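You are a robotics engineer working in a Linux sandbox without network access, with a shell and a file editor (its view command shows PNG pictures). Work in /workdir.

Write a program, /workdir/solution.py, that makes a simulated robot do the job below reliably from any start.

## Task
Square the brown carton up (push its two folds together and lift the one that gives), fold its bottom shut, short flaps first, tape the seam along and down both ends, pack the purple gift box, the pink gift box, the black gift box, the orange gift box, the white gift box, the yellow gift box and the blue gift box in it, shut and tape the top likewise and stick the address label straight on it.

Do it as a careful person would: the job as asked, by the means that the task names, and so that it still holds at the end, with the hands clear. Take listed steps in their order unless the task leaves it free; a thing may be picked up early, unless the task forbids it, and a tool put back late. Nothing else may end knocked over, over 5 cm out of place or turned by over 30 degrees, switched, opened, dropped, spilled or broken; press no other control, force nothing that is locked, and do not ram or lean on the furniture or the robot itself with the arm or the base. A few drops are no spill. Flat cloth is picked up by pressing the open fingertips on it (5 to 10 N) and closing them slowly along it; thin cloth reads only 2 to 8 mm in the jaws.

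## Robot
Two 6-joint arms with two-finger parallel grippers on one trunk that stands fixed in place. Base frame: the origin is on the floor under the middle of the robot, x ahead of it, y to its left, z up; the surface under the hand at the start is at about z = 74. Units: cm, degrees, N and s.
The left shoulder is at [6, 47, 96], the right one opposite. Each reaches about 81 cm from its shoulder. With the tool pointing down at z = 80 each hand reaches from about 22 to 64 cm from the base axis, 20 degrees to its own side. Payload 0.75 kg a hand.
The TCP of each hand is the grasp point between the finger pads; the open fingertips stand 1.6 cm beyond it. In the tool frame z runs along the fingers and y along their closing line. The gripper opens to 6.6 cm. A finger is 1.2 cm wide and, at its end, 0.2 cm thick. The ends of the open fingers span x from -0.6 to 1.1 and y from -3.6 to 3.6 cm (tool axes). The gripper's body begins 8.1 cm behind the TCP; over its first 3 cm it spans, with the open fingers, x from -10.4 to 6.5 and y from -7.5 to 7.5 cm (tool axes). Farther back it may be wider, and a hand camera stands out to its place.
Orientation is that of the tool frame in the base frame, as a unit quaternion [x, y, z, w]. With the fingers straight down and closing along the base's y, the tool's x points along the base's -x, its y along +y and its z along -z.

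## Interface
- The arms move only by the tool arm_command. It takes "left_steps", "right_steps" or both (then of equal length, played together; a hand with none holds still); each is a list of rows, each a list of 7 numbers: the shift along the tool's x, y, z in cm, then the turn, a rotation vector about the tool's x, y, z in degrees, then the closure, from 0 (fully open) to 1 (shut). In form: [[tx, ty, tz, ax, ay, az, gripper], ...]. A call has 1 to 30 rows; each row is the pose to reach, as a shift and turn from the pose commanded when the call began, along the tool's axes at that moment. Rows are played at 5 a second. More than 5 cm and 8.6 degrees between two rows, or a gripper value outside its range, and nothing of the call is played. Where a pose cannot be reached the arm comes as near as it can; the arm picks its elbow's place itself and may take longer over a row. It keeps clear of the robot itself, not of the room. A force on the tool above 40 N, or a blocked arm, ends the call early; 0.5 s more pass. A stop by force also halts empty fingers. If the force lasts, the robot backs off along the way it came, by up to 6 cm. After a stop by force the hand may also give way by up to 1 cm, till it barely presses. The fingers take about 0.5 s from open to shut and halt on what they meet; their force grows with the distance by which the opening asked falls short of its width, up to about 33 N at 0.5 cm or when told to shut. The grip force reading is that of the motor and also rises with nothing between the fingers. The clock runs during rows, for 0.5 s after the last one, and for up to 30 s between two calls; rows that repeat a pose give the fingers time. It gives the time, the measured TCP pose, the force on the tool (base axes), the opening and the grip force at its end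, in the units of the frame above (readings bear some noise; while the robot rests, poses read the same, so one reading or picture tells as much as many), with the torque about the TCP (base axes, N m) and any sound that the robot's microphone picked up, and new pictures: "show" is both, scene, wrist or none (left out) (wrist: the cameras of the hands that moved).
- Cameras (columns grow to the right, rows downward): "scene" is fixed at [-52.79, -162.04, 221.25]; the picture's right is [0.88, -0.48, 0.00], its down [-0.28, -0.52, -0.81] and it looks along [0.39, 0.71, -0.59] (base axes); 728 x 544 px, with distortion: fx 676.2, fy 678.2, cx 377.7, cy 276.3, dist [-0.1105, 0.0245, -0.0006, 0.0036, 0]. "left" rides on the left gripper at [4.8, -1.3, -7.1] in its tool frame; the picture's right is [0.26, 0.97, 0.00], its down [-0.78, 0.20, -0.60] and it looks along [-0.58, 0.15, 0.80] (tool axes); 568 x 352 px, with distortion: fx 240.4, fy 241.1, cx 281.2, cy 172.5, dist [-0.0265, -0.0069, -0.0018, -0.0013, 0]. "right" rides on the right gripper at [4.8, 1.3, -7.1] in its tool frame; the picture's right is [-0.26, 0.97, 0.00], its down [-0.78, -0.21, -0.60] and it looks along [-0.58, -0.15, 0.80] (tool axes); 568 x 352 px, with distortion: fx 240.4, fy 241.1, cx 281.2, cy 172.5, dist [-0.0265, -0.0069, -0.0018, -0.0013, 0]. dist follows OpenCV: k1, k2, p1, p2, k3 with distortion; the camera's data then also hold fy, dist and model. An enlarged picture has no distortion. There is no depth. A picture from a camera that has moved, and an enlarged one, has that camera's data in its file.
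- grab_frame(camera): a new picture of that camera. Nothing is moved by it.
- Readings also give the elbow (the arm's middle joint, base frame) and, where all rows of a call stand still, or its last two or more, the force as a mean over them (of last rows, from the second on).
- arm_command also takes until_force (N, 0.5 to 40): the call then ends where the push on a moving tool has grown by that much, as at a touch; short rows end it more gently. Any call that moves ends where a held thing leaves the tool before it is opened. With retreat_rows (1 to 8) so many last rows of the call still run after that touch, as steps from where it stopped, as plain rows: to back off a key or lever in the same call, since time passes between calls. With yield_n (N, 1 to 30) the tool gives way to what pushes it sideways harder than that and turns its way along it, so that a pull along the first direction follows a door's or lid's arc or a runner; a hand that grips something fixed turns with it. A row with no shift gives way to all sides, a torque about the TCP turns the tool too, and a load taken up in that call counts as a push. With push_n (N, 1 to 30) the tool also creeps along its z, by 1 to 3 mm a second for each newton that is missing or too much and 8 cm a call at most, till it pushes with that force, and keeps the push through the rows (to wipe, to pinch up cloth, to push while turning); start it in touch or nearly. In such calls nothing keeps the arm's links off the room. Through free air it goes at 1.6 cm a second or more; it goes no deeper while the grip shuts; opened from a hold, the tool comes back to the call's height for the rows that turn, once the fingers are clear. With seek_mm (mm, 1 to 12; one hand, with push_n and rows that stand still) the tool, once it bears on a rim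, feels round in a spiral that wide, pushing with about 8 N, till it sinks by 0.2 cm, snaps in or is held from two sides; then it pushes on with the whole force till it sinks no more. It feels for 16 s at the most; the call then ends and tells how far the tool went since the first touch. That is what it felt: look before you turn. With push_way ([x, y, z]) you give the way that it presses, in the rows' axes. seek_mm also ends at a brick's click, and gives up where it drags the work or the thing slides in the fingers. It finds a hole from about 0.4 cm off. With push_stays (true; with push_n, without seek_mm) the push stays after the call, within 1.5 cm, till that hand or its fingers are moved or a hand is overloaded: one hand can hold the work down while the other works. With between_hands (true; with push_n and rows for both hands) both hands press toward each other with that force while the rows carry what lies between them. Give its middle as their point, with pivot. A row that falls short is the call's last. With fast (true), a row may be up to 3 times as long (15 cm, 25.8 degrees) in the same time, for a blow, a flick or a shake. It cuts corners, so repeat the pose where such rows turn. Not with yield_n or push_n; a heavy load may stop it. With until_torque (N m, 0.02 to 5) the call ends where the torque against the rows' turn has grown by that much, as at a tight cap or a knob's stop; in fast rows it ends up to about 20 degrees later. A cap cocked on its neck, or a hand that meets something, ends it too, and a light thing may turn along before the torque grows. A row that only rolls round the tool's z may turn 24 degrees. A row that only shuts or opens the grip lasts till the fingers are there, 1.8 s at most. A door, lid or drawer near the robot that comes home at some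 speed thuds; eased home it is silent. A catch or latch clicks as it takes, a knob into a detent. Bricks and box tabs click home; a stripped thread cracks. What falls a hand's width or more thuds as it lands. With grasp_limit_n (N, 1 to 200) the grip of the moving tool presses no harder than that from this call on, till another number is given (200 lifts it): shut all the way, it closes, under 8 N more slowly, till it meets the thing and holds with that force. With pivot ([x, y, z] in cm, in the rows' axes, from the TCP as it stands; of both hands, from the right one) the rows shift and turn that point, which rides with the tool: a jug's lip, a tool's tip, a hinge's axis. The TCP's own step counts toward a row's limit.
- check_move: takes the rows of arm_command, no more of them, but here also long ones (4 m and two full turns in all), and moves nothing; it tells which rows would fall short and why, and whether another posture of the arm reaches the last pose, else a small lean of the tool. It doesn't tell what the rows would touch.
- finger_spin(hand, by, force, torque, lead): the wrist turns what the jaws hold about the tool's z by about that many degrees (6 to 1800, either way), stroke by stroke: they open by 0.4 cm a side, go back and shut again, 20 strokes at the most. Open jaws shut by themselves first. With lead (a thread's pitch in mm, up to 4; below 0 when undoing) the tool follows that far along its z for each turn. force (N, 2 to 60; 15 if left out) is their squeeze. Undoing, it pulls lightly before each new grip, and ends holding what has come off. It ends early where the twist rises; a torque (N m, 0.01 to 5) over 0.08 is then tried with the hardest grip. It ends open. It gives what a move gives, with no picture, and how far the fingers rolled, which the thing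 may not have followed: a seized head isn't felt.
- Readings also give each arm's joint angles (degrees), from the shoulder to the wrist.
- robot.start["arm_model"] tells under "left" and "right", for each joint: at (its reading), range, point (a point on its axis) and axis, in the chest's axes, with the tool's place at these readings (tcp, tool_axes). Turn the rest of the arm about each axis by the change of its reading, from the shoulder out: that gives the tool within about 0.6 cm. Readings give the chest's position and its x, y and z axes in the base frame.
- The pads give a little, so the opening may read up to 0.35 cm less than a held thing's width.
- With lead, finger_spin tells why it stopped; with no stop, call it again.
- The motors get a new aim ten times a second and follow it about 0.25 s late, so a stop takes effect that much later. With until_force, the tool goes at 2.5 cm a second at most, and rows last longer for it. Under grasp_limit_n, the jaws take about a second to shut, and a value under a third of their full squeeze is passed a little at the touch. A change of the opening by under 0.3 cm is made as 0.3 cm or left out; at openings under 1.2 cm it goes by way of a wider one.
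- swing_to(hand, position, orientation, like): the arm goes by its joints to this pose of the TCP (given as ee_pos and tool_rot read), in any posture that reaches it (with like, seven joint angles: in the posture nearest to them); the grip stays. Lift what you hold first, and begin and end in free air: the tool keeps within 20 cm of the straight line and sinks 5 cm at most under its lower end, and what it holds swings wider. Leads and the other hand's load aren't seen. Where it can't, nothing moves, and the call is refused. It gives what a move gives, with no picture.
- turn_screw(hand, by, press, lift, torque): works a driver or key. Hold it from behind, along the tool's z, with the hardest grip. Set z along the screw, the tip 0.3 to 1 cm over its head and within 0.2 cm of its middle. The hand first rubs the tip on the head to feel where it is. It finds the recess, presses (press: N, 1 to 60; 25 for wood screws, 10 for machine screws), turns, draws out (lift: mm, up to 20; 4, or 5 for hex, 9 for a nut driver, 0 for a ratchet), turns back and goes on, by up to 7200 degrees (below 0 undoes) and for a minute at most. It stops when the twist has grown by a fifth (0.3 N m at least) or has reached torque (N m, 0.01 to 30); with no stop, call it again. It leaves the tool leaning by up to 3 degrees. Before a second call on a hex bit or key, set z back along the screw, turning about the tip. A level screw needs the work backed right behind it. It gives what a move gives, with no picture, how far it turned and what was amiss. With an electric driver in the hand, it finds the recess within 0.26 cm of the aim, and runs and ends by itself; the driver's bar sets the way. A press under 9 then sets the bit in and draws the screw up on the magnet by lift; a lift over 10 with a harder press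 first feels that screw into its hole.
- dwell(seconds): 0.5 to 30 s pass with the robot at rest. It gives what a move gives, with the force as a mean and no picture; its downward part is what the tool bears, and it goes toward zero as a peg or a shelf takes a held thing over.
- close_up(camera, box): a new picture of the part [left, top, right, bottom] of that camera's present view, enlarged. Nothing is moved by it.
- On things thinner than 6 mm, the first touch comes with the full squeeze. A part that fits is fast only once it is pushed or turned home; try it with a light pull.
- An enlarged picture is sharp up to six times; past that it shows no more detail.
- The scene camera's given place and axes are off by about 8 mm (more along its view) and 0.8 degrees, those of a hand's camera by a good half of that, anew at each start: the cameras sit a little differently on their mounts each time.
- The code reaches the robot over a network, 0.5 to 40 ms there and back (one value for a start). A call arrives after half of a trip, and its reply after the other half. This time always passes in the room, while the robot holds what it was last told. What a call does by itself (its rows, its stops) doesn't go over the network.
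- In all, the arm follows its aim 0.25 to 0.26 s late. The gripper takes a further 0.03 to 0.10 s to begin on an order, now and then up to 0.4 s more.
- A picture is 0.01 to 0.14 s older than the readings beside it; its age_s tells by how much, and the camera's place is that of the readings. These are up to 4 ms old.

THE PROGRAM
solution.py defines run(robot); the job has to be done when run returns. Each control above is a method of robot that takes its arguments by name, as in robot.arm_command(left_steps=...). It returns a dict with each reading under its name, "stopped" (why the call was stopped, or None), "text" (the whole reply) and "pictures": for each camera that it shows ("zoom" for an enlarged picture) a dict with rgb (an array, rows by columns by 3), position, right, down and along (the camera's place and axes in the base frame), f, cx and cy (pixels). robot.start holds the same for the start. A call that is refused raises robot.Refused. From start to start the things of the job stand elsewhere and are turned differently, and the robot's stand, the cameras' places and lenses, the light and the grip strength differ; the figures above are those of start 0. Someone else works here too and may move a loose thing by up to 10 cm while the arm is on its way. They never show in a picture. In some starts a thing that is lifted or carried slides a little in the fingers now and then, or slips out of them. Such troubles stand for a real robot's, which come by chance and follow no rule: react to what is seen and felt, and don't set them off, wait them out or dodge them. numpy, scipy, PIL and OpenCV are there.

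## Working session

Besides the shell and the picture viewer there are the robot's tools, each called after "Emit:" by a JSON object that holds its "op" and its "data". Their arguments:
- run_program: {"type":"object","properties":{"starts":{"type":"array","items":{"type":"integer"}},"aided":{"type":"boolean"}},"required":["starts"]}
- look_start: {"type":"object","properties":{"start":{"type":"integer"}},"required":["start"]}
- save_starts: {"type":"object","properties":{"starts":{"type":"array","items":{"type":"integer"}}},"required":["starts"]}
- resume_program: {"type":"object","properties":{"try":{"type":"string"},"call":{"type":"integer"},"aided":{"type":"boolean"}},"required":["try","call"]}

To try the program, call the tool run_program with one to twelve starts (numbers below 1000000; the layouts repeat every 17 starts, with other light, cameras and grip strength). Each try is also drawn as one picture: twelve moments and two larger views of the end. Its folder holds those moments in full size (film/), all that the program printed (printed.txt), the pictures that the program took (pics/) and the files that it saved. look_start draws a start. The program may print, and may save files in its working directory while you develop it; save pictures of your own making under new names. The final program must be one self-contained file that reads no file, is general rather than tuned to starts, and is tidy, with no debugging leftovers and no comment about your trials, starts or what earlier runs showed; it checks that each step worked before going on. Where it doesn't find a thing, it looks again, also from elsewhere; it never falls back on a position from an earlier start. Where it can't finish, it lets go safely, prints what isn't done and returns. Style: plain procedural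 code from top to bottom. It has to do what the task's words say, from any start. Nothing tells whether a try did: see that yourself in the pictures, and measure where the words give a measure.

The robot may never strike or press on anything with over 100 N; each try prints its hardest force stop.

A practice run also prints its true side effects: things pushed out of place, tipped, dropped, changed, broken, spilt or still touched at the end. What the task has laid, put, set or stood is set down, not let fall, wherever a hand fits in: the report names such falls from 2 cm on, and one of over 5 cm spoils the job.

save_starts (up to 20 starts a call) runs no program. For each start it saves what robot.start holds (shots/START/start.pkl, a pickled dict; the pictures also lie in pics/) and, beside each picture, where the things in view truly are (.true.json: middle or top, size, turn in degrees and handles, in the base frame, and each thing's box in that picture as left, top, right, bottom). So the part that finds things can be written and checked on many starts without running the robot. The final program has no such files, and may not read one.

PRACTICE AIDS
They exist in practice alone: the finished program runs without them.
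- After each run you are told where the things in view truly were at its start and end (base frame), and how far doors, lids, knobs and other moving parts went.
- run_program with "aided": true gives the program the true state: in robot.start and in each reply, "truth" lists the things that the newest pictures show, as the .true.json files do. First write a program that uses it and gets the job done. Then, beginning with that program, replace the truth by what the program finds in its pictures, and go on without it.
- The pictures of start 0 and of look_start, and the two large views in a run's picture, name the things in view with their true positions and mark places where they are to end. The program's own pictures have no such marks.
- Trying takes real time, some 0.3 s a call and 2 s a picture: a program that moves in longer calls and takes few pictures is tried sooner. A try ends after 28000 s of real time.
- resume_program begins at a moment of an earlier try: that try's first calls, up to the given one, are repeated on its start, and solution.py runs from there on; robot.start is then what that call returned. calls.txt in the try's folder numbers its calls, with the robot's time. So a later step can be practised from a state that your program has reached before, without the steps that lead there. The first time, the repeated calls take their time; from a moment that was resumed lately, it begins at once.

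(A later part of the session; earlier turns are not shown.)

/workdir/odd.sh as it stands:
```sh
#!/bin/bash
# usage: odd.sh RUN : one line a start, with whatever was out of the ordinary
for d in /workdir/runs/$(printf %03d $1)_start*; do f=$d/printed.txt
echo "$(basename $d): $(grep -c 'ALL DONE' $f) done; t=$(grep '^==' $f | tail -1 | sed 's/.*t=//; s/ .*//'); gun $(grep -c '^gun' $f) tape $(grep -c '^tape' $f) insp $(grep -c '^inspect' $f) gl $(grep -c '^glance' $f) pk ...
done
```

Emit:
{"op": "run_program", "data": {"starts": [310,311,312,313,314,315,316,317,318,319]}}

```text
start 310: the program ran to its end; ended at 1015 s after 664 calls; force stops 0; side effects: none; picture: runs/138_start310/film.png
truly, at the start (base frame, cm): purple gift box middle [34.4, 19.1, 75.9], turned -100.0 degrees; brown carton inside top [45.2, 2.5, 82.8], turned -90.0 degrees; pink gift box middle [53.7, 35.1, 75.9], turned -176.0 degrees; black gift box middle [50.8, 21.8, 75.9], turned -122.0 degrees; orange gift box middle [42.2, 23.1, 75.9], turned -117.0 degrees; white gift box middle [42.0, -54.1, 75.9], turned 75.0 degrees; yellow gift box middle [56.1, -57.3, 75.9], turned -148.0 degrees; blue gift box middle [68.8, -55.2, 75.9], turned 67.0 degrees; address label middle [61.2, 26.0, 81.5], turned -90.0 degrees; brown carton back bottom flap middle [40.3, -14.5, 75.2], turned to 0.0 degrees (shut 90.0, open 0.0); brown carton right bottom flap middle [40.7, -18.0, 74.5], turned to -0.0 degrees (shut 90.0, open 0.0); brown carton back wall middle [49.7, -14.5, 75.2], turned to 178.0 degrees (shut 90.0, open 0.0); brown carton right wall middle [49.7, -18.0, 74.5], turned to 2.0 degrees (shut 90.0, open 0.0); brown carton front bottom flap middle [40.3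, 2.5, 74.2], turned to 0.0 degrees (shut 90.0, open 0.0); brown carton left bottom flap middle [40.7, 6.0, 74.9], turned to 0.0 degrees (shut 90.0, open 0.0); brown carton left wall middle [49.7, 6.0, 74.9], turned to 2.0 degrees (shut 90.0, open 0.0)
truly, at the end (base frame, cm): brown carton middle [44.7, 4.2, 79.2], turned -47.0 degrees; address label middle [41.6, 0.5, 84.5], turned -137.0 degrees; brown carton left top flap middle [33.3, 3.8, 83.9], turned to 89.9 degrees (shut 90.0, open 0.0); brown carton left wall middle [30.3, 6.9, 79.2], turned to 87.7 degrees (shut 90.0, open 0.0); brown carton front top flap middle [41.6, 1.2, 84.3], turned to 90.2 degrees (shut 90.0, open 0.0); brown carton back wall middle [32.5, -8.2, 79.2], turned to 92.3 degrees (shut 90.0, open 0.0); brown carton back top flap middle [35.6, -5.2, 84.3], turned to 90.1 degrees (shut 90.0, open 0.0); brown carton right top flap middle [43.9, -7.9, 83.0], turned to 101.7 degrees (shut 90.0, open 0.0); label feeder middle [63.8, 26.0, 77.7], turned -90.0 degrees; red tape gun middle [51.8, -37.6, 76.9], turned 2.0 degrees; brown carton right wall middle [46.9, -10.9, 79.2], turned to 87.7 degrees (shut 90.0, open 0.0); brown carton back bottom flap middle [35.6, -5.2, 74.2], turned to 90.0 degrees (shut 90.0, open 0.0)
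truly, parts that move: brown carton back bottom flap turns from 90 (shut) to 0 (open) degrees: 0 at the start, -4.7 to 90.6 on the way, 90 at the end; brown carton right bottom flap turns from 90 (shut) to 0 (open) degrees: -0 at the start, -0 to 163.4 on the way, 89.7 at the end; brown carton back wall turns from 90 (shut) to 0 (open) degrees: 178 at the start, 45 to 178 on the way, 92.3 at the end; brown carton right wall turns from 90 (shut) to 0 (open) degrees: 2 at the start, 2 to 135 on the way, 87.7 at the end; brown carton front bottom flap turns from 90 (shut) to 0 (open) degrees: 0 at the start, -2.7 to 90.6 on the way, 90 at the end; brown carton left bottom flap turns from 90 (shut) to 0 (open) degrees: 0 at the start, 0 to 162.2 on the way, 89.7 at the end; brown carton left wall turns from 90 (shut) to 0 (open) degrees: 2 at the start, 2 to 135 on the way, 87.7 at the end; brown carton left top flap turns from 90 (shut) to 0 (open) degrees: 0 at the start, 0 to 100 on the way, 89.9 at the end

start 311: the program ran to its end; ended at 1082 s after 717 calls; force stops 0; side effects: none; picture: runs/138_start311/film.png
truly, at the start (base frame, cm): purple gift box middle [26.6, 20.2, 75.9], turned -87.0 degrees; brown carton inside top [35.2, 2.5, 82.8], turned -90.0 degrees; pink gift box middle [24.4, 28.7, 75.9], turned 148.0 degrees; black gift box middle [58.2, 0.0, 75.9], turned -158.0 degrees; orange gift box middle [38.0, 39.8, 75.9], turned -177.0 degrees; white gift box middle [43.0, -51.0, 75.9], turned -14.0 degrees; yellow gift box middle [32.4, -56.6, 75.9], turned 162.0 degrees; blue gift box middle [55.4, -55.3, 75.9], turned 118.0 degrees; address label middle [51.2, 26.0, 81.5], turned -90.0 degrees; brown carton back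 bottom flap middle [30.3, -14.5, 75.2], turned to 0.0 degrees (shut 90.0, open 0.0); brown carton right bottom flap middle [30.7, -18.0, 74.5], turned to -0.0 degrees (shut 90.0, open 0.0); brown carton back wall middle [39.7, -14.5, 75.2], turned to 178.0 degrees (shut 90.0, open 0.0); brown carton right wall middle [39.7, -18.0, 74.5], turned to 2.0 degrees (shut 90.0, open 0.0); brown carton left bottom flap middle [30.7, 6.0, 74.9], turned to 0.0 degrees (shut 90.0, open 0.0); brown carton back top flap middle [49.1, -14.5, 75.2], turned to 0.0 degrees (shut 90.0, open 0.0); brown carton left wall middle [39.7, 6.0, 74.9], turned to 2.0 degrees (shut 90.0, open 0.0)
truly, at the end (base frame, cm): brown carton middle [42.4, 2.8, 79.2], turned -48.0 degrees; address label middle [39.0, -0.9, 84.5], turned -138.0 degrees; red tape gun middle [41.9, -37.5, 76.9], turned 3.0 degrees; brown carton left top flap middle [31.0, 2.8, 83.9], turned to 89.8 degrees (shut 90.0, open 0.0); label feeder middle [53.8, 26.0, 77.7], turned -90.0 degrees; brown carton left wall middle [28.0, 5.9, 79.2], turned to 87.8 degrees (shut 90.0, open 0.0); brown carton front top flap middle [39.1, -0.1, 84.3], turned to 90.1 degrees (shut 90.0, open 0.0); red spring middle [31.7, -67.0, 75.0], turned -90.0 degrees; brown carton back top flap middle [33.1, -6.4, 84.3], turned to 90.1 degrees (shut 90.0, open 0.0); tall bronze bearing middle [41.2, -67.0, 75.3], turned -90.0 degrees; red spring middle [31.7, -72.2, 75.0], turned -20.0 degrees; brown carton right top flap middle [41.3, -9.3, 82.9], turned to 103.5 degrees (shut 90.0, open 0.0); brown carton back wall middle [29.8, -9.2, 79.2], turned to 92.2 degrees (shut 90.0, open 0.0); brown carton right wall middle [44.2, -12.3, 79.2],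 turned to 87.8 degrees (shut 90.0, open 0.0); low brass bearing middle [41.2, -73.0, 74.8], turned -87.0 degrees; brown carton back bottom flap middle [33.1, -6.4, 74.2], turned to 90.0 degrees (shut 90.0, open 0.0)
truly, parts that move: brown carton back bottom flap turns from 90 (shut) to 0 (open) degrees: 0 at the start, -4.6 to 90.5 on the way, 90 at the end; brown carton right bottom flap turns from 90 (shut) to 0 (open) degrees: -0 at the start, -0 to 163.5 on the way, 89.7 at the end; brown carton back wall turns from 90 (shut) to 0 (open) degrees: 178 at the start, 45 to 178 on the way, 92.2 at the end; brown carton right wall turns from 90 (shut) to 0 (open) degrees: 2 at the start, 2 to 135 on the way, 87.8 at the end; brown carton left bottom flap turns from 90 (shut) to 0 (open) degrees: 0 at the start, 0 to 162.4 on the way, 89.7 at the end; brown carton back top flap turns from 90 (shut) to 0 (open) degrees: 0 at the start, -82.2 to 90.6 on the way, 90.1 at the end; brown carton left wall turns from 90 (shut) to 0 (open) degrees: 2 at the start, 2 to 135 on the way, 87.8 at the end; brown carton front bottom flap turns from 90 (shut) to 0 (open) degrees: 0 at the start, -1.5 to 90.5 on the way, 90 at the end

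start 312: the program ran to its end; ended at 329 s after 189 calls; force stops 0; side effects: none; picture: runs/138_start312/film.png
truly, at the start (base frame, cm): purple gift box middle [32.7, 23.0, 75.9], turned -93.0 degrees; brown carton inside top [40.2, 2.5, 82.8], turned -90.0 degrees; pink gift box middle [33.0, 36.4, 75.9], turned -125.0 degrees; black gift box middle [45.3, 20.3, 75.9], turned -109.0 degrees; orange gift box middle [41.0, 36.2, 75.9], turned 102.0 degrees; white gift box middle [66.3, -52.6, 75.9], turned 94.0 degrees; yellow gift box middle [50.9, -59.0, 75.9], turned -167.0 degrees; blue gift box middle [47.9, -50.2, 75.9], turned 120.0 degrees; address label middle [56.2, 26.0, 81.5], turned -90.0 degrees; brown carton back bottom flap middle [35.3, -14.5, 75.2], turned to 0.0 degrees (shut 90.0, open 0.0); brown carton left bottom flap middle [35.7, 6.0, 74.9], turned to 0.0 degrees (shut 90.0, open 0.0); brown carton right bottom flap middle [35.7, -18.0, 74.5], turned to -0.0 degrees (shut 90.0, open 0.0); brown carton back wall middle [44.7, -14.5, 75.2], turned to 178.0 degrees (shut 90.0, open 0.0); brown carton right wall middle [44.7, -18.0, 74.5], turned to 2.0 degrees (shut 90.0, open 0.0); brown carton front bottom flap middle [35.3, 2.5, 74.2], turned to 0.0 degrees (shut 90.0, open 0.0); brown carton left wall middle [44.7, 6.0, 74.9], turned to 2.0 degrees (shut 90.0, open 0.0)
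truly, at the end (base frame, cm): brown carton middle [29.3, -7.1, 87.6], turned -53.0 degrees; brown carton inside top [36.2, -1.8, 92.1], turned -53.0 degrees; white gift box middle [66.3, -52.6, 75.9], turned 94.0 degrees; yellow gift box middle [50.9, -59.0, 75.9], turned -167.0 degrees; blue gift box middle [47.9, -50.2, 75.9], turned 120.0 degrees; address label middle [56.2, 26.0, 81.5], turned -90.0 degrees; red spring middle [36.7, -67.0, 75.0], turned -90.0 degrees; red tape gun middle [45.5, -37.6, 76.9], turned 2.0 degrees; red spring middle [36.7, -72.2, 75.0], turned -20.0 degrees; tall bronze bearing middle [46.2, -67.0, 75.3], turned -90.0 degrees; red spring middle [36.7, -77.4, 75.0], turned 50.0 degrees; low brass bearing middle [46.2, -73.0, 74.8], turned -87.0 degrees; brown carton back bottom flap middle [40.7, 0.8, 95.3], turned to 53.0 degrees (shut 90.0, open 0.0); brown carton left bottom flap middle [31.5, 4.1, 91.7], turned to 97.9 degrees (shut 90.0, open 0.0); brown carton left wall middle [29.0, 7.6, 87.6], turned to 87.7 degrees (shut 90.0, open 0.0); red spring middle [36.7, -82.6, 75.0], turned 120.0 degrees
truly, parts that move: brown carton back bottom flap turns from 90 (shut) to 0 (open) degrees: 0 at the start, -3.1 to 90.6 on the way, 53 at the end; brown carton left bottom flap turns from 90 (shut) to 0 (open) degrees: 0 at the start, 0 to 162.5 on the way, 97.9 at the end; brown carton right bottom flap turns from 90 (shut) to 0 (open) degrees: -0 at the start, -0 to 163.1 on the way, 98.2 at the end; brown carton back wall turns from 90 (shut) to 0 (open) degrees: 178 at the start, 45 to 178 on the way, 92.2 at the end; brown carton right wall turns from 90 (shut) to 0 (open) degrees: 2 at the start, 2 to 135 on the way, 87.7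 at the end; brown carton front bottom flap turns from 90 (shut) to 0 (open) degrees: 0 at the start, -1.5 to 90.6 on the way, 61.6 at the end; brown carton left wall turns from 90 (shut) to 0 (open) degrees: 2 at the start, 2 to 135 on the way, 87.7 at the end; brown carton back top flap turns from 90 (shut) to 0 (open) degrees: 0 at the start, 0 to 0 on the way, 0 at the end

start 313: the program ran to its end; ended at 972 s after 633 calls; force stops 0; side effects: none; picture: runs/138_start313/film.png
truly, at the start (base frame, cm): purple gift box middle [26.1, 29.6, 75.9], turned -142.0 degrees; brown carton inside top [30.6, 5.5, 82.8], turned -91.0 degrees; pink gift box middle [28.9, 42.7, 75.9], turned 164.0 degrees; black gift box middle [42.0, 24.6, 75.9], turned 43.0 degrees; orange gift box middle [38.4, 36.3, 75.9], turned 101.0 degrees; white gift box middle [46.3, -51.6, 75.9], turned 138.0 degrees; yellow gift box middle [57.4, -51.6, 75.9], turned 12.0 degrees; blue gift box middle [37.9, -51.8, 75.9], turned 97.0 degrees; address label middle [57.4, 27.1, 81.5], turned -67.0 degrees; brown carton left wall middle [35.2, 9.0, 74.9], turned to 2.0 degrees (shut 90.0, open 0.0); brown carton back wall middle [34.8, -11.5, 75.2], turned to 178.0 degrees (shut 90.0, open 0.0); brown carton left bottom flap middle [26.2, 9.1, 74.9], turned to 0.0 degrees (shut 90.0, open 0.0); brown carton right wall middle [34.7, -15.1, 74.5], turned to 2.0 degrees (shut 90.0, open 0.0); brown carton back bottom flap middle [25.4, -11.4, 75.2], turned to 0.0 degrees (shut 90.0, open 0.0); brown carton right bottom flap middle [25.7, -14.9, 74.5], turned to -0.0 degrees (shut 90.0, open 0.0); brown carton front bottom flap middle [25.7, 5.6, 74.2], turned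 to 0.0 degrees (shut 90.0, open 0.0)
truly, at the end (base frame, cm): brown carton middle [43.9, 2.1, 79.2], turned -51.0 degrees; address label middle [40.2, -1.1, 84.5], turned -141.0 degrees; brown carton left top flap middle [32.5, 2.5, 83.9], turned to 89.9 degrees (shut 90.0, open 0.0); brown carton left wall middle [29.6, 5.7, 79.2], turned to 87.7 degrees (shut 90.0, open 0.0); brown carton front top flap middle [40.5, -0.7, 84.3], turned to 90.2 degrees (shut 90.0, open 0.0); brown carton back top flap middle [34.2, -6.7, 84.3], turned to 90.2 degrees (shut 90.0, open 0.0); brown carton back wall middle [30.9, -9.4, 79.2], turned to 92.3 degrees (shut 90.0, open 0.0); label feeder middle [59.7, 28.0, 77.7], turned -68.0 degrees; red tape gun middle [46.7, -32.3, 76.9], turned 30.0 degrees; brown carton right top flap middle [42.3, -9.9, 83.0], turned to 101.7 degrees (shut 90.0, open 0.0); brown carton right wall middle [45.1, -13.1, 79.2], turned to 87.7 degrees (shut 90.0, open 0.0); brown carton back bottom flap middle [34.2, -6.7, 74.2], turned to 90.0 degrees (shut 90.0, open 0.0); red spring middle [31.7, -62.0, 75.0], turned -90.0 degrees; tall bronze bearing middle [41.2, -62.0, 75.3], turned -90.0 degrees
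truly, parts that move: brown carton left wall turns from 90 (shut) to 0 (open) degrees: 2 at the start, 2 to 135 on the way, 87.7 at the end; brown carton back wall turns from 90 (shut) to 0 (open) degrees: 178 at the start, 45 to 178 on the way, 92.3 at the end; brown carton left bottom flap turns from 90 (shut) to 0 (open) degrees: 0 at the start, 0 to 162.5 on the way, 89.7 at the end; brown carton right wall turns from 90 (shut) to 0 (open) degrees: 2 at the start, 2 to 135 on the way, 87.7 at the end; brown carton back bottom flap turns from 90 (shut) to 0 (open) degrees: 0 at the start, -4 to 90.6 on the way, 90 at the end; brown carton right bottom flap turns from 90 (shut) to 0 (open) degrees: -0 at the start, -0 to 163.3 on the way, 89.7 at the end; brown carton front bottom flap turns from 90 (shut) to 0 (open) degrees: 0 at the start, -1.5 to 90.6 on the way, 90 at the end; brown carton back top flap turns from 90 (shut) to 0 (open) degrees: 0 at the start, -80.8 to 90.6 on the way, 90.2 at the end

start 314: the program ran to its end; ended at 1055 s after 682 calls; force stops 0; side effects: none; picture: runs/138_start314/film.png
truly, at the start (base frame, cm): purple gift box middle [31.1, 24.6, 75.9], turned 59.0 degrees; brown carton inside top [34.8, 1.6, 82.8], turned -80.0 degrees; pink gift box middle [30.6, 40.3, 75.9], turned 74.0 degrees; black gift box middle [39.9, 22.8, 75.9], turned 163.0 degrees; orange gift box middle [41.1, 42.5, 75.9], turned 170.0 degrees; white gift box middle [44.6, -48.5, 75.9], turned -71.0 degrees; yellow gift box middle [40.5, -56.2, 75.9], turned 9.0 degrees; blue gift box middle [73.1, -49.1, 75.9], turned -163.0 degrees; address label middle [65.3, 25.1, 81.5], turned -71.0 degrees; brown carton back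 bottom flap middle [32.8, -15.9, 75.2], turned to 0.0 degrees (shut 90.0, open 0.0); brown carton back wall middle [42.1, -14.4, 75.2], turned to 178.0 degrees (shut 90.0, open 0.0); brown carton right bottom flap middle [33.8, -19.3, 74.5], turned to -0.0 degrees (shut 90.0, open 0.0); brown carton right wall middle [42.7, -17.9, 74.5], turned to 2.0 degrees (shut 90.0, open 0.0); brown carton front bottom flap middle [30.0, 0.8, 74.2], turned to 0.0 degrees (shut 90.0, open 0.0); brown carton left bottom flap middle [29.8, 4.3, 74.9], turned to 0.0 degrees (shut 90.0, open 0.0); brown carton back top flap middle [51.3, -12.8, 75.2], turned to 0.0 degrees (shut 90.0, open 0.0)
truly, at the end (base frame, cm): brown carton middle [43.5, 1.4, 79.2], turned -53.0 degrees; address label middle [39.5, -1.9, 84.5], turned -144.0 degrees; brown carton left top flap middle [32.1, 2.4, 83.9], turned to 89.8 degrees (shut 90.0, open 0.0); brown carton left wall middle [29.4, 5.7, 79.2], turned to 87.7 degrees (shut 90.0, open 0.0); brown carton front top flap middle [40.0, -1.1, 84.3], turned to 90.1 degrees (shut 90.0, open 0.0); brown carton back top flap middle [33.4, -6.9, 84.3], turned to 90.1 degrees (shut 90.0, open 0.0); brown carton back wall middle [29.9, -9.5, 79.2], turned to 92.3 degrees (shut 90.0, open 0.0); brown carton right top flap middle [41.4, -10.5, 82.9], turned to 103.0 degrees (shut 90.0, open 0.0); red tape gun middle [46.8, -33.7, 76.9], turned 9.0 degrees; brown carton right wall middle [44.0, -13.8, 79.2], turned to 87.7 degrees (shut 90.0, open 0.0); brown carton right bottom flap middle [41.3, -10.4, 74.5], turned to 89.7 degrees (shut 90.0, open 0.0); brown carton back bottom flap middle [33.4, -6.9, 74.2], turned to 90.0 degrees (shut 90.0, open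 0.0); label feeder middle [67.7, 25.9, 77.7], turned -72.0 degrees; red spring middle [36.7, -67.0, 75.0], turned -90.0 degrees
truly, parts that move: brown carton back bottom flap turns from 90 (shut) to 0 (open) degrees: 0 at the start, -4.7 to 90.6 on the way, 90 at the end; brown carton back wall turns from 90 (shut) to 0 (open) degrees: 178 at the start, 45 to 178 on the way, 92.3 at the end; brown carton right bottom flap turns from 90 (shut) to 0 (open) degrees: -0 at the start, -0 to 163.6 on the way, 89.7 at the end; brown carton right wall turns from 90 (shut) to 0 (open) degrees: 2 at the start, 2 to 135 on the way, 87.7 at the end; brown carton front bottom flap turns from 90 (shut) to 0 (open) degrees: 0 at the start, -1.5 to 90.6 on the way, 90 at the end; brown carton left bottom flap turns from 90 (shut) to 0 (open) degrees: 0 at the start, 0 to 162.4 on the way, 89.7 at the end; brown carton back top flap turns from 90 (shut) to 0 (open) degrees: 0 at the start, -82.6 to 90.6 on the way, 90.1 at the end; brown carton left wall turns from 90 (shut) to 0 (open) degrees: 2 at the start, 2 to 135 on the way, 87.7 at the end

start 315: the program ran to its end; ended at 978 s after 640 calls; force stops 0; side effects: none; picture: runs/138_start315/film.png
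truly, at the start (base frame, cm): purple gift box middle [29.1, 25.8, 75.9], turned -6.0 degrees; brown carton inside top [27.5, 1.9, 82.8], turned -70.0 degrees; pink gift box middle [25.9, 41.0, 75.9], turned -132.0 degrees; black gift box middle [37.9, 23.2, 75.9], turned -122.0 degrees; orange gift box middle [35.5, 36.3, 75.9], turned 116.0 degrees; white gift box middle [36.6, -48.9, 75.9], turned -130.0 degrees; yellow gift box middle [48.9, -55.7, 75.9], turned 14.0 degrees; blue gift box middle [27.2, -50.7, 75.9], turned 168.0 degrees; address label middle [49.3, 25.2, 81.5], turned -53.0 degrees; brown carton back bottom flap middle [28.7, -15.8, 75.2], turned to 0.0 degrees (shut 90.0, open 0.0); brown carton back wall middle [37.5, -12.6, 75.2], turned to 178.0 degrees (shut 90.0, open 0.0); brown carton right bottom flap middle [30.2, -18.9, 74.5], turned to -0.0 degrees (shut 90.0, open 0.0); brown carton right wall middle [38.7, -15.9, 74.5], turned to 2.0 degrees (shut 90.0, open 0.0); brown carton left wall middle [30.5, 6.7, 74.9], turned to 2.0 degrees (shut 90.0, open 0.0); brown carton left top flap middle [38.9, 9.8, 74.9], turned to 0.0 degrees (shut 90.0, open 0.0); brown carton back top flap middle [46.3, -9.4, 75.2], turned to 0.0 degrees (shut 90.0, open 0.0)
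truly, at the end (base frame, cm): brown carton middle [44.4, 4.0, 79.2], turned -51.0 degrees; address label middle [41.4, 0.7, 84.5], turned -139.0 degrees; label feeder middle [51.3, 26.7, 77.7], turned -53.0 degrees; brown carton left top flap middle [33.0, 4.5, 83.9], turned to 89.8 degrees (shut 90.0, open 0.0); brown carton left wall middle [30.2, 7.7, 79.2], turned to 87.7 degrees (shut 90.0, open 0.0); red tape gun middle [42.6, -34.6, 76.9], turned 9.0 degrees; brown carton front top flap middle [41.0, 1.3, 84.3], turned to 90.1 degrees (shut 90.0, open 0.0); brown carton back wall middle [31.3, -7.4, 79.2], turned to 92.3 degrees (shut 90.0, open 0.0); brown carton back top flap middle [34.7, -4.7, 84.3], turned to 90.1 degrees (shut 90.0, open 0.0); brown carton right top flap middle [42.8, -8.0, 83.0], turned to 102.2 degrees (shut 90.0, open 0.0); brown carton right wall middle [45.6, -11.2, 79.2], turned to 87.7 degrees (shut 90.0, open 0.0); brown carton back bottom flap middle [34.7, -4.7, 74.2], turned to 90.0 degrees (shut 90.0, open 0.0); red spring middle [31.7, -67.0, 75.0], turned -90.0 degrees
truly, parts that move: brown carton back bottom flap turns from 90 (shut) to 0 (open) degrees: 0 at the start, -4.8 to 90.6 on the way, 90 at the end; brown carton back wall turns from 90 (shut) to 0 (open) degrees: 178 at the start, 45 to 178 on the way, 92.3 at the end; brown carton right bottom flap turns from 90 (shut) to 0 (open) degrees: -0 at the start, -0 to 163 on the way, 89.7 at the end; brown carton right wall turns from 90 (shut) to 0 (open) degrees: 2 at the start, 2 to 135 on the way, 87.7 at the end; brown carton left wall turns from 90 (shut) to 0 (open) degrees: 2 at the start, 2 to 135 on the way, 87.7 at the end; brown carton left top flap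 turns from 90 (shut) to 0 (open) degrees: 0 at the start, 0 to 100.1 on the way, 89.8 at the end; brown carton back top flap turns from 90 (shut) to 0 (open) degrees: 0 at the start, -81.4 to 90.6 on the way, 90.1 at the end; brown carton right top flap turns from 90 (shut) to 0 (open) degrees: -0 at the start, -0 to 168.1 on the way, 102.2 at the end

start 316: the program ran to its end; ended at 1034 s after 670 calls; force stops 0; side effects: none; picture: runs/138_start316/film.png
truly, at the start (base frame, cm): brown carton middle [37.5, 1.4, 74.2], turned -74.0 degrees; purple gift box middle [40.8, 28.7, 75.9], turned 134.0 degrees; brown carton inside top [33.2, 0.2, 82.8], turned -74.0 degrees; pink gift box middle [32.0, 34.4, 75.9], turned -99.0 degrees; black gift box middle [33.2, 18.9, 75.9], turned -52.0 degrees; orange gift box middle [61.1, 5.8, 75.9], turned 130.0 degrees; white gift box middle [69.2, -52.3, 75.9], turned -145.0 degrees; yellow gift box middle [52.1, -52.7, 75.9], turned -158.0 degrees; blue gift box middle [73.2, -38.5, 75.9], turned 94.0 degrees; address label middle [59.4, 27.7, 81.5], turned -77.0 degrees; brown carton left wall middle [36.5, 4.8, 74.9], turned to 2.0 degrees (shut 90.0, open 0.0); brown carton left bottom flap middle [27.9, 2.3, 74.9], turned to 0.0 degrees (shut 90.0, open 0.0); brown carton left top flap middle [45.1, 7.3, 74.9], turned to 0.0 degrees (shut 90.0, open 0.0); brown carton back bottom flap middle [33.2, -17.5, 75.2], turned to 0.0 degrees (shut 90.0, open 0.0); brown carton front bottom flap middle [28.5, -1.2, 74.2], turned to 0.0 degrees (shut 90.0, open 0.0); brown carton front top flap middle [46.5, 4.1, 74.2], turned to 0.0 degrees (shut 90.0, open 0.0)
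truly, at the end (base frame, cm): brown carton middle [44.7, 4.4, 79.2], turned -47.0 degrees; address label middle [41.5, 0.7, 84.5], turned -136.0 degrees; brown carton left top flap middle [33.3, 4.0, 83.9], turned to 90.0 degrees (shut 90.0, open 0.0); brown carton left wall middle [30.2, 7.0, 79.2], turned to 87.8 degrees (shut 90.0, open 0.0); brown carton front top flap middle [41.5, 1.4, 84.3], turned to 90.2 degrees (shut 90.0, open 0.0); red tape gun middle [44.8, -33.8, 76.9], turned -4.0 degrees; brown carton back top flap middle [35.7, -5.1, 84.3], turned to 90.2 degrees (shut 90.0, open 0.0); label feeder middle [61.9, 28.3, 77.7], turned -77.0 degrees; red spring middle [36.7, -67.0, 75.0], turned -90.0 degrees; tall bronze bearing middle [46.2, -67.0, 75.3], turned -90.0 degrees; brown carton right top flap middle [44.0, -7.7, 83.0], turned to 101.7 degrees (shut 90.0, open 0.0); red spring middle [36.7, -72.2, 75.0], turned -20.0 degrees; brown carton back wall middle [32.5, -8.1, 79.2], turned to 92.2 degrees (shut 90.0, open 0.0); brown carton back bottom flap middle [35.7, -5.1, 74.2], turned to 90.0 degrees (shut 90.0, open 0.0); brown carton right wall middle [47.0, -10.7, 79.2], turned to 87.8 degrees (shut 90.0, open 0.0); low brass bearing middle [46.2, -73.0, 74.8], turned -87.0 degrees
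truly, parts that move: brown carton left wall turns from 90 (shut) to 0 (open) degrees: 2 at the start, 2 to 135 on the way, 87.8 at the end; brown carton left bottom flap turns from 90 (shut) to 0 (open) degrees: 0 at the start, 0 to 162.3 on the way, 89.7 at the end; brown carton left top flap turns from 90 (shut) to 0 (open) degrees: 0 at the start, 0 to 100.1 on the way, 90 at the end; brown carton back bottom flap turns from 90 (shut) to 0 (open) degrees: 0 at the start, -4.9 to 90.6 on the way, 90 at the end; brown carton front bottom flap turns from 90 (shut) to 0 (open) degrees: 0 at the start, -1.5 to 90.6 on the way, 90 at the end; brown carton front top flap turns from 90 (shut) to 0 (open) degrees: 0 at the start, -77.8 to 90.3 on the way, 90.2 at the end; brown carton right bottom flap turns from 90 (shut) to 0 (open) degrees: -0 at the start, -0 to 162.9 on the way, 89.7 at the end; brown carton back wall turns from 90 (shut) to 0 (open) degrees: 178 at the start, 45 to 178 on the way, 92.2 at the end

start 317: the program ran to its end; ended at 978 s after 631 calls; force stops 0; side effects: none; picture: runs/138_start317/film.png
truly, at the start (base frame, cm): purple gift box middle [38.9, 48.1, 75.9], turned -180.0 degrees; brown carton inside top [30.8, 10.0, 82.8], turned -68.0 degrees; pink gift box middle [26.5, 36.0, 75.9], turned -167.0 degrees; black gift box middle [54.3, 16.5, 75.9], turned 94.0 degrees; orange gift box middle [37.5, 36.9, 75.9], turned -27.0 degrees; white gift box middle [36.2, -45.2, 75.9], turned -84.0 degrees; yellow gift box middle [72.6, -36.1, 75.9], turned 73.0 degrees; blue gift box middle [65.0, -26.1, 75.9], turned -179.0 degrees; address label middle [50.6, 34.7, 81.5], turned -83.0 degrees; brown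 carton back bottom flap middle [32.5, -7.6, 75.2], turned to 0.0 degrees (shut 90.0, open 0.0); brown carton right bottom flap middle [34.2, -10.8, 74.5], turned to -0.0 degrees (shut 90.0, open 0.0); brown carton back wall middle [41.2, -4.2, 75.2], turned to 178.0 degrees (shut 90.0, open 0.0); brown carton right wall middle [42.5, -7.5, 74.5], turned to 2.0 degrees (shut 90.0, open 0.0); brown carton back top flap middle [50.0, -0.8, 75.2], turned to 0.0 degrees (shut 90.0, open 0.0); brown carton right top flap middle [50.9, -4.2, 74.5], turned to -0.0 degrees (shut 90.0, open 0.0); brown carton front bottom flap middle [26.3, 8.2, 74.2], turned to 0.0 degrees (shut 90.0, open 0.0)
truly, at the end (base frame, cm): brown carton middle [44.7, 5.1, 79.2], turned -47.0 degrees; address label middle [41.2, 1.8, 84.5], turned -138.0 degrees; red tape gun middle [40.1, -31.4, 76.9], turned 8.0 degrees; brown carton front top flap middle [41.5, 2.2, 84.3], turned to 90.2 degrees (shut 90.0, open 0.0); label feeder middle [53.2, 35.0, 77.7], turned -83.0 degrees; brown carton back wall middle [32.3, -7.1, 79.2], turned to 92.2 degrees (shut 90.0, open 0.0); brown carton back top flap middle [35.5, -4.1, 84.3], turned to 90.2 degrees (shut 90.0, open 0.0); red spring middle [31.7, -57.0, 75.0], turned -90.0 degrees; brown carton right top flap middle [43.8, -6.9, 83.0], turned to 102.0 degrees (shut 90.0, open 0.0); brown carton right wall middle [46.7, -9.9, 79.2], turned to 87.8 degrees (shut 90.0, open 0.0); tall bronze bearing middle [41.2, -57.0, 75.3], turned -90.0 degrees; red spring middle [31.7, -62.2, 75.0], turned -20.0 degrees; brown carton back bottom flap middle [35.5, -4.1, 74.2], turned to 90.0 degrees (shut 90.0, open 0.0); low brass bearing middle [41.2,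 -63.0, 74.8], turned -87.0 degrees; dark bearing cap middle [52.7, -57.5, 74.9], turned -87.0 degrees
truly, parts that move: brown carton back bottom flap turns from 90 (shut) to 0 (open) degrees: 0 at the start, -5.8 to 90.6 on the way, 90 at the end; brown carton right bottom flap turns from 90 (shut) to 0 (open) degrees: -0 at the start, -0 to 163.3 on the way, 89.7 at the end; brown carton back wall turns from 90 (shut) to 0 (open) degrees: 178 at the start, 45 to 178 on the way, 92.2 at the end; brown carton right wall turns from 90 (shut) to 0 (open) degrees: 2 at the start, 2 to 135 on the way, 87.8 at the end; brown carton back top flap turns from 90 (shut) to 0 (open) degrees: 0 at the start, -81.7 to 90.6 on the way, 90.2 at the end; brown carton right top flap turns from 90 (shut) to 0 (open) degrees: -0 at the start, -0 to 167.9 on the way, 102 at the end; brown carton front bottom flap turns from 90 (shut) to 0 (open) degrees: 0 at the start, -1.5 to 90.6 on the way, 90 at the end; brown carton left top flap turns from 90 (shut) to 0 (open) degrees: 0 at the start, 0 to 100.1 on the way, 89.9 at the end

start 318: the program ran to its end; ended at 1025 s after 655 calls; force stops 0; side effects: none; picture: runs/138_start318/film.png
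truly, at the start (base frame, cm): brown carton middle [34.7, 7.5, 74.2], turned -90.0 degrees; purple gift box middle [25.7, 24.2, 75.9], turned -144.0 degrees; brown carton inside top [30.2, 7.5, 82.8], turned -90.0 degrees; pink gift box middle [43.5, 41.7, 75.9], turned -77.0 degrees; black gift box middle [54.0, 21.2, 75.9], turned 89.0 degrees; orange gift box middle [27.3, 44.6, 75.9], turned -160.0 degrees; white gift box middle [28.1, -44.1, 75.9], turned -8.0 degrees; yellow gift box middle [57.5, -46.8, 75.9], turned -39.0 degrees; blue gift box middle [34.7, -53.6, 75.9], turned -169.0 degrees; address label middle [46.2, 31.0, 81.5], turned -90.0 degrees; brown carton left wall middle [34.7, 11.0, 74.9], turned to 2.0 degrees (shut 90.0, open 0.0); brown carton left top flap middle [43.7, 11.0, 74.9], turned to 0.0 degrees (shut 90.0, open 0.0); brown carton back wall middle [34.7, -9.5, 75.2], turned to 178.0 degrees (shut 90.0, open 0.0); label feeder middle [48.8, 31.0, 77.7], turned -90.0 degrees; brown carton back bottom flap middle [25.3, -9.5, 75.2], turned to 0.0 degrees (shut 90.0, open 0.0); brown carton front top flap middle [44.1, 7.5, 74.2], turned to 0.0 degrees (shut 90.0, open 0.0)
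truly, at the end (base frame, cm): brown carton middle [45.2, 3.1, 79.2], turned -51.0 degrees; address label middle [42.0, -0.1, 84.5], turned -140.0 degrees; label feeder middle [48.8, 31.0, 77.7], turned -90.0 degrees; red tape gun middle [36.8, -32.5, 76.9], turned 2.0 degrees; brown carton left top flap middle [33.8, 3.6, 83.9], turned to 89.8 degrees (shut 90.0, open 0.0); brown carton left wall middle [31.0, 6.9, 79.2], turned to 87.8 degrees (shut 90.0, open 0.0); brown carton front top flap middle [41.8, 0.4, 84.3], turned to 90.0 degrees (shut 90.0, open 0.0); brown carton back wall middle [32.1, -8.3, 79.3], turned to 92.2 degrees (shut 90.0, open 0.0); brown carton back top flap middle [35.4, -5.6, 84.3], turned to 90.1 degrees (shut 90.0, open 0.0); brown carton left bottom flap middle [33.8, 3.6, 74.5], turned to 89.7 degrees (shut 90.0, open 0.0); brown carton right top flap middle [43.5, -8.9, 83.0], turned to 102.9 degrees (shut 90.0, open 0.0); brown carton right wall middle [46.3, -12.1, 79.2], turned to 87.8 degrees (shut 90.0, open 0.0); red spring middle [26.7, -62.0, 75.0], turned -90.0 degrees; tall bronze bearing middle [36.2, -62.0, 75.3], turned -90.0 degrees; red spring middle [26.7, -67.2, 75.0], turned -20.0 degrees; low brass bearing middle [36.2, -68.0, 74.8], turned -87.0 degrees
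truly, parts that move: brown carton left wall turns from 90 (shut) to 0 (open) degrees: 2 at the start, 2 to 135 on the way, 87.8 at the end; brown carton left top flap turns from 90 (shut) to 0 (open) degrees: 0 at the start, 0 to 100 on the way, 89.8 at the end; brown carton back wall turns from 90 (shut) to 0 (open) degrees: 178 at the start, 45 to 178 on the way, 92.2 at the end; brown carton back bottom flap turns from 90 (shut) to 0 (open) degrees: 0 at the start, -4.5 to 90.6 on the way, 90 at the end; brown carton front top flap turns from 90 (shut) to 0 (open) degrees: 0 at the start, -78.1 to 90.3 on the way, 90 at the end; brown carton back top flap turns from 90 (shut) to 0 (open) degrees: 0 at the start, -80.6 to 90.6 on the way, 90.1 at the end; brown carton front bottom flap turns from 90 (shut) to 0 (open) degrees: 0 at the start, -1.5 to 90.6 on the way, 90 at the end; brown carton left bottom flap turns from 90 (shut) to 0 (open) degrees: 0 at the start, 0 to 162.3 on the way, 89.7 at the end

start 319: the program ran to its end; ended at 1023 s after 672 calls; force stops 1, the hardest at 44 N; side effects: none; picture: runs/138_start319/film.png
truly, at the start (base frame, cm): brown carton middle [35.3, 12.4, 74.2], turned -95.0 degrees; purple gift box middle [32.6, 39.9, 75.9], turned -39.0 degrees; brown carton inside top [30.8, 12.8, 82.8], turned -95.0 degrees; pink gift box middle [49.6, 48.6, 75.9], turned 112.0 degrees; black gift box middle [41.4, 31.1, 75.9], turned -146.0 degrees; orange gift box middle [26.4, 31.1, 75.9], turned -63.0 degrees; white gift box middle [37.0, -37.5, 75.9], turned 162.0 degrees; yellow gift box middle [53.9, -1.4, 75.9], turned -42.0 degrees; blue gift box middle [61.2, -40.1, 75.9], turned -97.0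 degrees; address label middle [54.3, 33.0, 81.5], turned -81.0 degrees; brown carton back wall middle [33.9, -4.5, 75.2], turned to 178.0 degrees (shut 90.0, open 0.0); brown carton back top flap middle [43.3, -5.2, 75.2], turned to 0.0 degrees (shut 90.0, open 0.0); brown carton back bottom flap middle [24.6, -3.7, 75.2], turned to 0.0 degrees (shut 90.0, open 0.0); red tape gun middle [39.9, -24.3, 76.9], turned -6.0 degrees; label feeder middle [56.8, 33.5, 77.7], turned -81.0 degrees; brown carton front top flap middle [44.6, 11.7, 74.2], turned to 0.0 degrees (shut 90.0, open 0.0)
truly, at the end (base frame, cm): brown carton middle [45.1, 4.5, 79.2], turned -50.0 degrees; address label middle [41.8, 1.4, 84.5], turned -141.0 degrees; brown carton left top flap middle [33.7, 4.9, 83.9], turned to 89.9 degrees (shut 90.0, open 0.0); brown carton left wall middle [30.9, 8.1, 79.2], turned to 87.7 degrees (shut 90.0, open 0.0); brown carton front top flap middle [41.8, 1.8, 84.3], turned to 90.2 degrees (shut 90.0, open 0.0); red tape gun middle [41.3, -24.5, 76.9], turned -6.0 degrees; label feeder middle [56.8, 33.4, 77.7], turned -81.0 degrees; brown carton left bottom flap middle [33.7, 4.9, 74.5], turned to 89.7 degrees (shut 90.0, open 0.0); brown carton back top flap middle [35.5, -4.3, 84.3], turned to 90.2 degrees (shut 90.0, open 0.0); brown carton back wall middle [32.2, -7.0, 79.2], turned to 92.3 degrees (shut 90.0, open 0.0); red spring middle [31.7, -57.0, 75.0], turned -90.0 degrees; brown carton right top flap middle [43.6, -7.5, 83.0], turned to 102.0 degrees (shut 90.0, open 0.0); brown carton right wall middle [46.4, -10.7, 79.2], turned to 87.7 degrees (shut 90.0, open 0.0); tall bronze bearing middle [41.2, -57.0, 75.3], turned -90.0 degrees;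 red spring middle [31.7, -62.2, 75.0], turned -20.0 degrees; low brass bearing middle [41.2, -63.0, 74.8], turned -87.0 degrees
truly, parts that move: brown carton back wall turns from 90 (shut) to 0 (open) degrees: 178 at the start, 45 to 178 on the way, 92.3 at the end; brown carton back top flap turns from 90 (shut) to 0 (open) degrees: 0 at the start, -81.4 to 90.6 on the way, 90.2 at the end; brown carton back bottom flap turns from 90 (shut) to 0 (open) degrees: 0 at the start, -3.5 to 90.6 on the way, 90 at the end; brown carton front top flap turns from 90 (shut) to 0 (open) degrees: 0 at the start, -79.5 to 90.3 on the way, 90.2 at the end; brown carton front bottom flap turns from 90 (shut) to 0 (open) degrees: 0 at the start, -3.3 to 90.6 on the way, 90 at the end; brown carton left bottom flap turns from 90 (shut) to 0 (open) degrees: 0 at the start, 0 to 162.5 on the way, 89.7 at the end; brown carton left wall turns from 90 (shut) to 0 (open) degrees: 2 at the start, 2 to 135 on the way, 87.7 at the end; brown carton left top flap turns from 90 (shut) to 0 (open) degrees: 0 at the start, 0 to 100.1 on the way, 89.9 at the end
```

```bash
cd /workdir; ./odd.sh 138; echo; grep -v '^ *$' runs/138_start312/printed.txt | cut -c1-220 | tail -30; python3 w/t6.py runs/138_* 2>&1 | tail -24
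```

```text
138_start310: 1 done; t=1005; gun 10 tape 2 insp 12 gl 14 pk 7 | lies [ 0.2 -0.2 0.8 4.2] 0.53  
138_start311: 1 done; t=1073; gun 18 tape 3 insp 12 gl 14 pk 7 | lies [0.2 0.1 0.7 5.4] 0.4  stopped: out of reach;
138_start312: 0 done; t=312; gun 0 tape 0 insp 3 gl 0 pk 0 |  TROUBLE 182 the tape gun is out of reach ['whole', 'tape_shut', 'tape_seam', 'take_gun', 'lift_gun'];
138_start313: 1 done; t=964; gun 11 tape 2 insp 10 gl 14 pk 7 | lies [ 0.5 -0.1 -0.8 5.4] 0.43  
138_start314: 1 done; t=1046; gun 13 tape 3 insp 11 gl 14 pk 7 | lies [0.3 0.2 0.6 4.8] 0.43  
138_start315: 1 done; t=970; gun 10 tape 2 insp 10 gl 14 pk 7 | lies [ 0. -0.5 2.8 4.8] 0.54  
138_start316: 1 done; t=1024; gun 10 tape 2 insp 11 gl 14 pk 7 | lies [ 0.2 -0.2 0.8 4.4] 0.5  
138_start317: 1 done; t=969; gun 10 tape 2 insp 10 gl 14 pk 7 | lies [ 0.7 -0.2 -0.8 5.5] 0.49  
138_start318: 1 done; t=1016; gun 13 tape 3 insp 11 gl 14 pk 7 | lies [ 0.1 -0.5 1.6 1.9] 0.45  
138_start319: 1 done; t=1014; gun 14 tape 2 insp 11 gl 14 pk 7 | lies [ 0. -0.5 -0.8 -0.2] 0.4   in row 6 (left hand): the force on the tool passed its limit at 44 N ;

CHECKPOINT 42
== 0 lay_ready t=165 CHECKPOINT 101
stopped: stopped in row 8 (left hand): the force on the tool changed by as much as was asked; the commanded pose now lies on the row's line, as far along as the tool got
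inspect [ 46.1  -1.  -85.1  -3.4   1.1  -0.1  -0.2  -1.6] [np.float64(0.66), np.float64(0.54), np.float64(0.31), np.float64(0.3)]
== 1 square t=225 CHECKPOINT 136
inspect [ 36.1  -2.7 -50.    2.9   1.5   0.8   0.2  -1.5] [np.float64(0.73), np.float64(0.18)]
== 2 stand_up t=255 CHECKPOINT 151
inspect [ 36.1  -2.5 -51.4   2.5  -1.5  -0.9 106.7 107. ] [np.float64(0.76)]
== 3 crease_short_flaps t=287 CHECKPOINT 165
== 4 fold_long_flaps t=312 CHECKPOINT 176
TROUBLE 182 the tape gun is out of reach ['whole', 'tape_shut', 'tape_seam', 'take_gun', 'lift_gun']
CHECKPOINT 182
310 B Ll260 m0.00 min0.00@0.8 | Ll266 m0.40 min0.89@3.7 | Rr268 m0.53 min0.98@3.0
310 T Ll573 m0.00 min0.00@0.8 | Ll579 m0.21 min0.77@4.7 | Rr581 m0.51 min0.98@4.0
311 B Ll227 m0.00 min0.00@0.8 | Ll233 m0.34 min0.85@5.2 | Rr235 m0.50 min0.96@0.9
311 T Ll546 m0.00 min0.00@0.8 | Ll551 m0.19 min0.61@4.8 | Rr553 m0.51 min0.11@4.7 | Rr555 m0.53 min0.21@5.1
311 T Ll613 m0.00 min0.00@0.8 | Ll623 m0.25 min0.74@4.5 | Rr625 m0.52 min0.97@4.1
313 B Ll220 m0.00 min0.00@0.8 | Ll225 m0.43 min0.81@5.3 | Rr227 m0.51 min0.94@1.8
313 T Ll547 m0.00 min0.00@0.8 | Rz550 m0.47 min0.97@5.3 | Ll552 m0.25 min0.87@2.8
314 B Ll224 m0.00 min0.00@0.8 | Rz228 m0.44 min0.98@3.0 | Ll230 m0.42 min0.89@5.3
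314 T Ll534 m0.00 min0.00@0.8 | Rz538 m0.47 min0.17@4.3 | Ll540 m0.27 min0.68@5.2 | Rr542 m0.51 min0.13@4.4 | Rr544 m0.52 min0.18@4.3 | Rr547 m0.00 min0.00@0.8
314 T Ll591 m0.00 min0.00@0.8 | Rz595 m0.48 min0.96@5.1 | Ll597 m0.32 min0.79@5.2
315 B Ll241 m0.00 min0.00@0.8 | Ll247 m0.34 min0.94@2.7 | Rr249 m0.55 min0.90@4.3
315 T Ll548 m0.00 min0.00@0.8 | Ll553 m0.33 min0.89@3.6 | Rr555 m0.53 min0.98@2.9 | Ll560 m0.00 min0.00@0.8
316 B Ll264 m0.00 min0.00@0.8 | Ll270 m0.28 min0.90@5.0 | Rr272 m0.51 min0.97@1.7
316 T Ll572 m0.00 min0.00@0.8 | Ll582 m0.25 min0.72@4.5 | Rr584 m0.53 min0.99@3.9
317 B Ll231 m0.00 min0.00@0.8 | Rz235 m0.51 min0.98@2.2 | Ll237 m0.46 min0.78@5.2
317 T Ll540 m0.00 min0.00@0.8 | Ll545 m0.32 min0.85@3.5 | Rr547 m0.53 min0.98@3.6 | Ll551 m0.00 min0.00@0.8
318 B Ll207 m0.00 min0.00@0.8 | Lz210 m0.50 min0.93@4.6 | Rr212 m0.21 min0.49@0.8
318 T Ll516 m0.00 min0.00@0.8 | Lz519 m0.45 min0.95@5.3 | Rr521 m0.13 min-0.06@3.0 | Rr523 m0.15 min-0.10@3.6 | Lz527 m0.45 min0.95@5.3
318 T Ll571 m0.00 min0.00@0.8 | Lz574 m0.44 min0.92@4.4 | Rr576 m0.52 min0.96@1.5 | Ll580 m0.00 min0.00@0.8
319 B Ll268 m0.00 min0.00@0.8 | Ll275 m0.44 min0.85@5.0 | Rr277 m0.53 min0.98@2.7
319 T Ll584 m0.00 min0.00@0.8 | Ll590 m0.30 min0.93@3.3 | Rr592 m0.54 min0.97@5.3 | Ll596 m0.00 min0.00@0.8
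```

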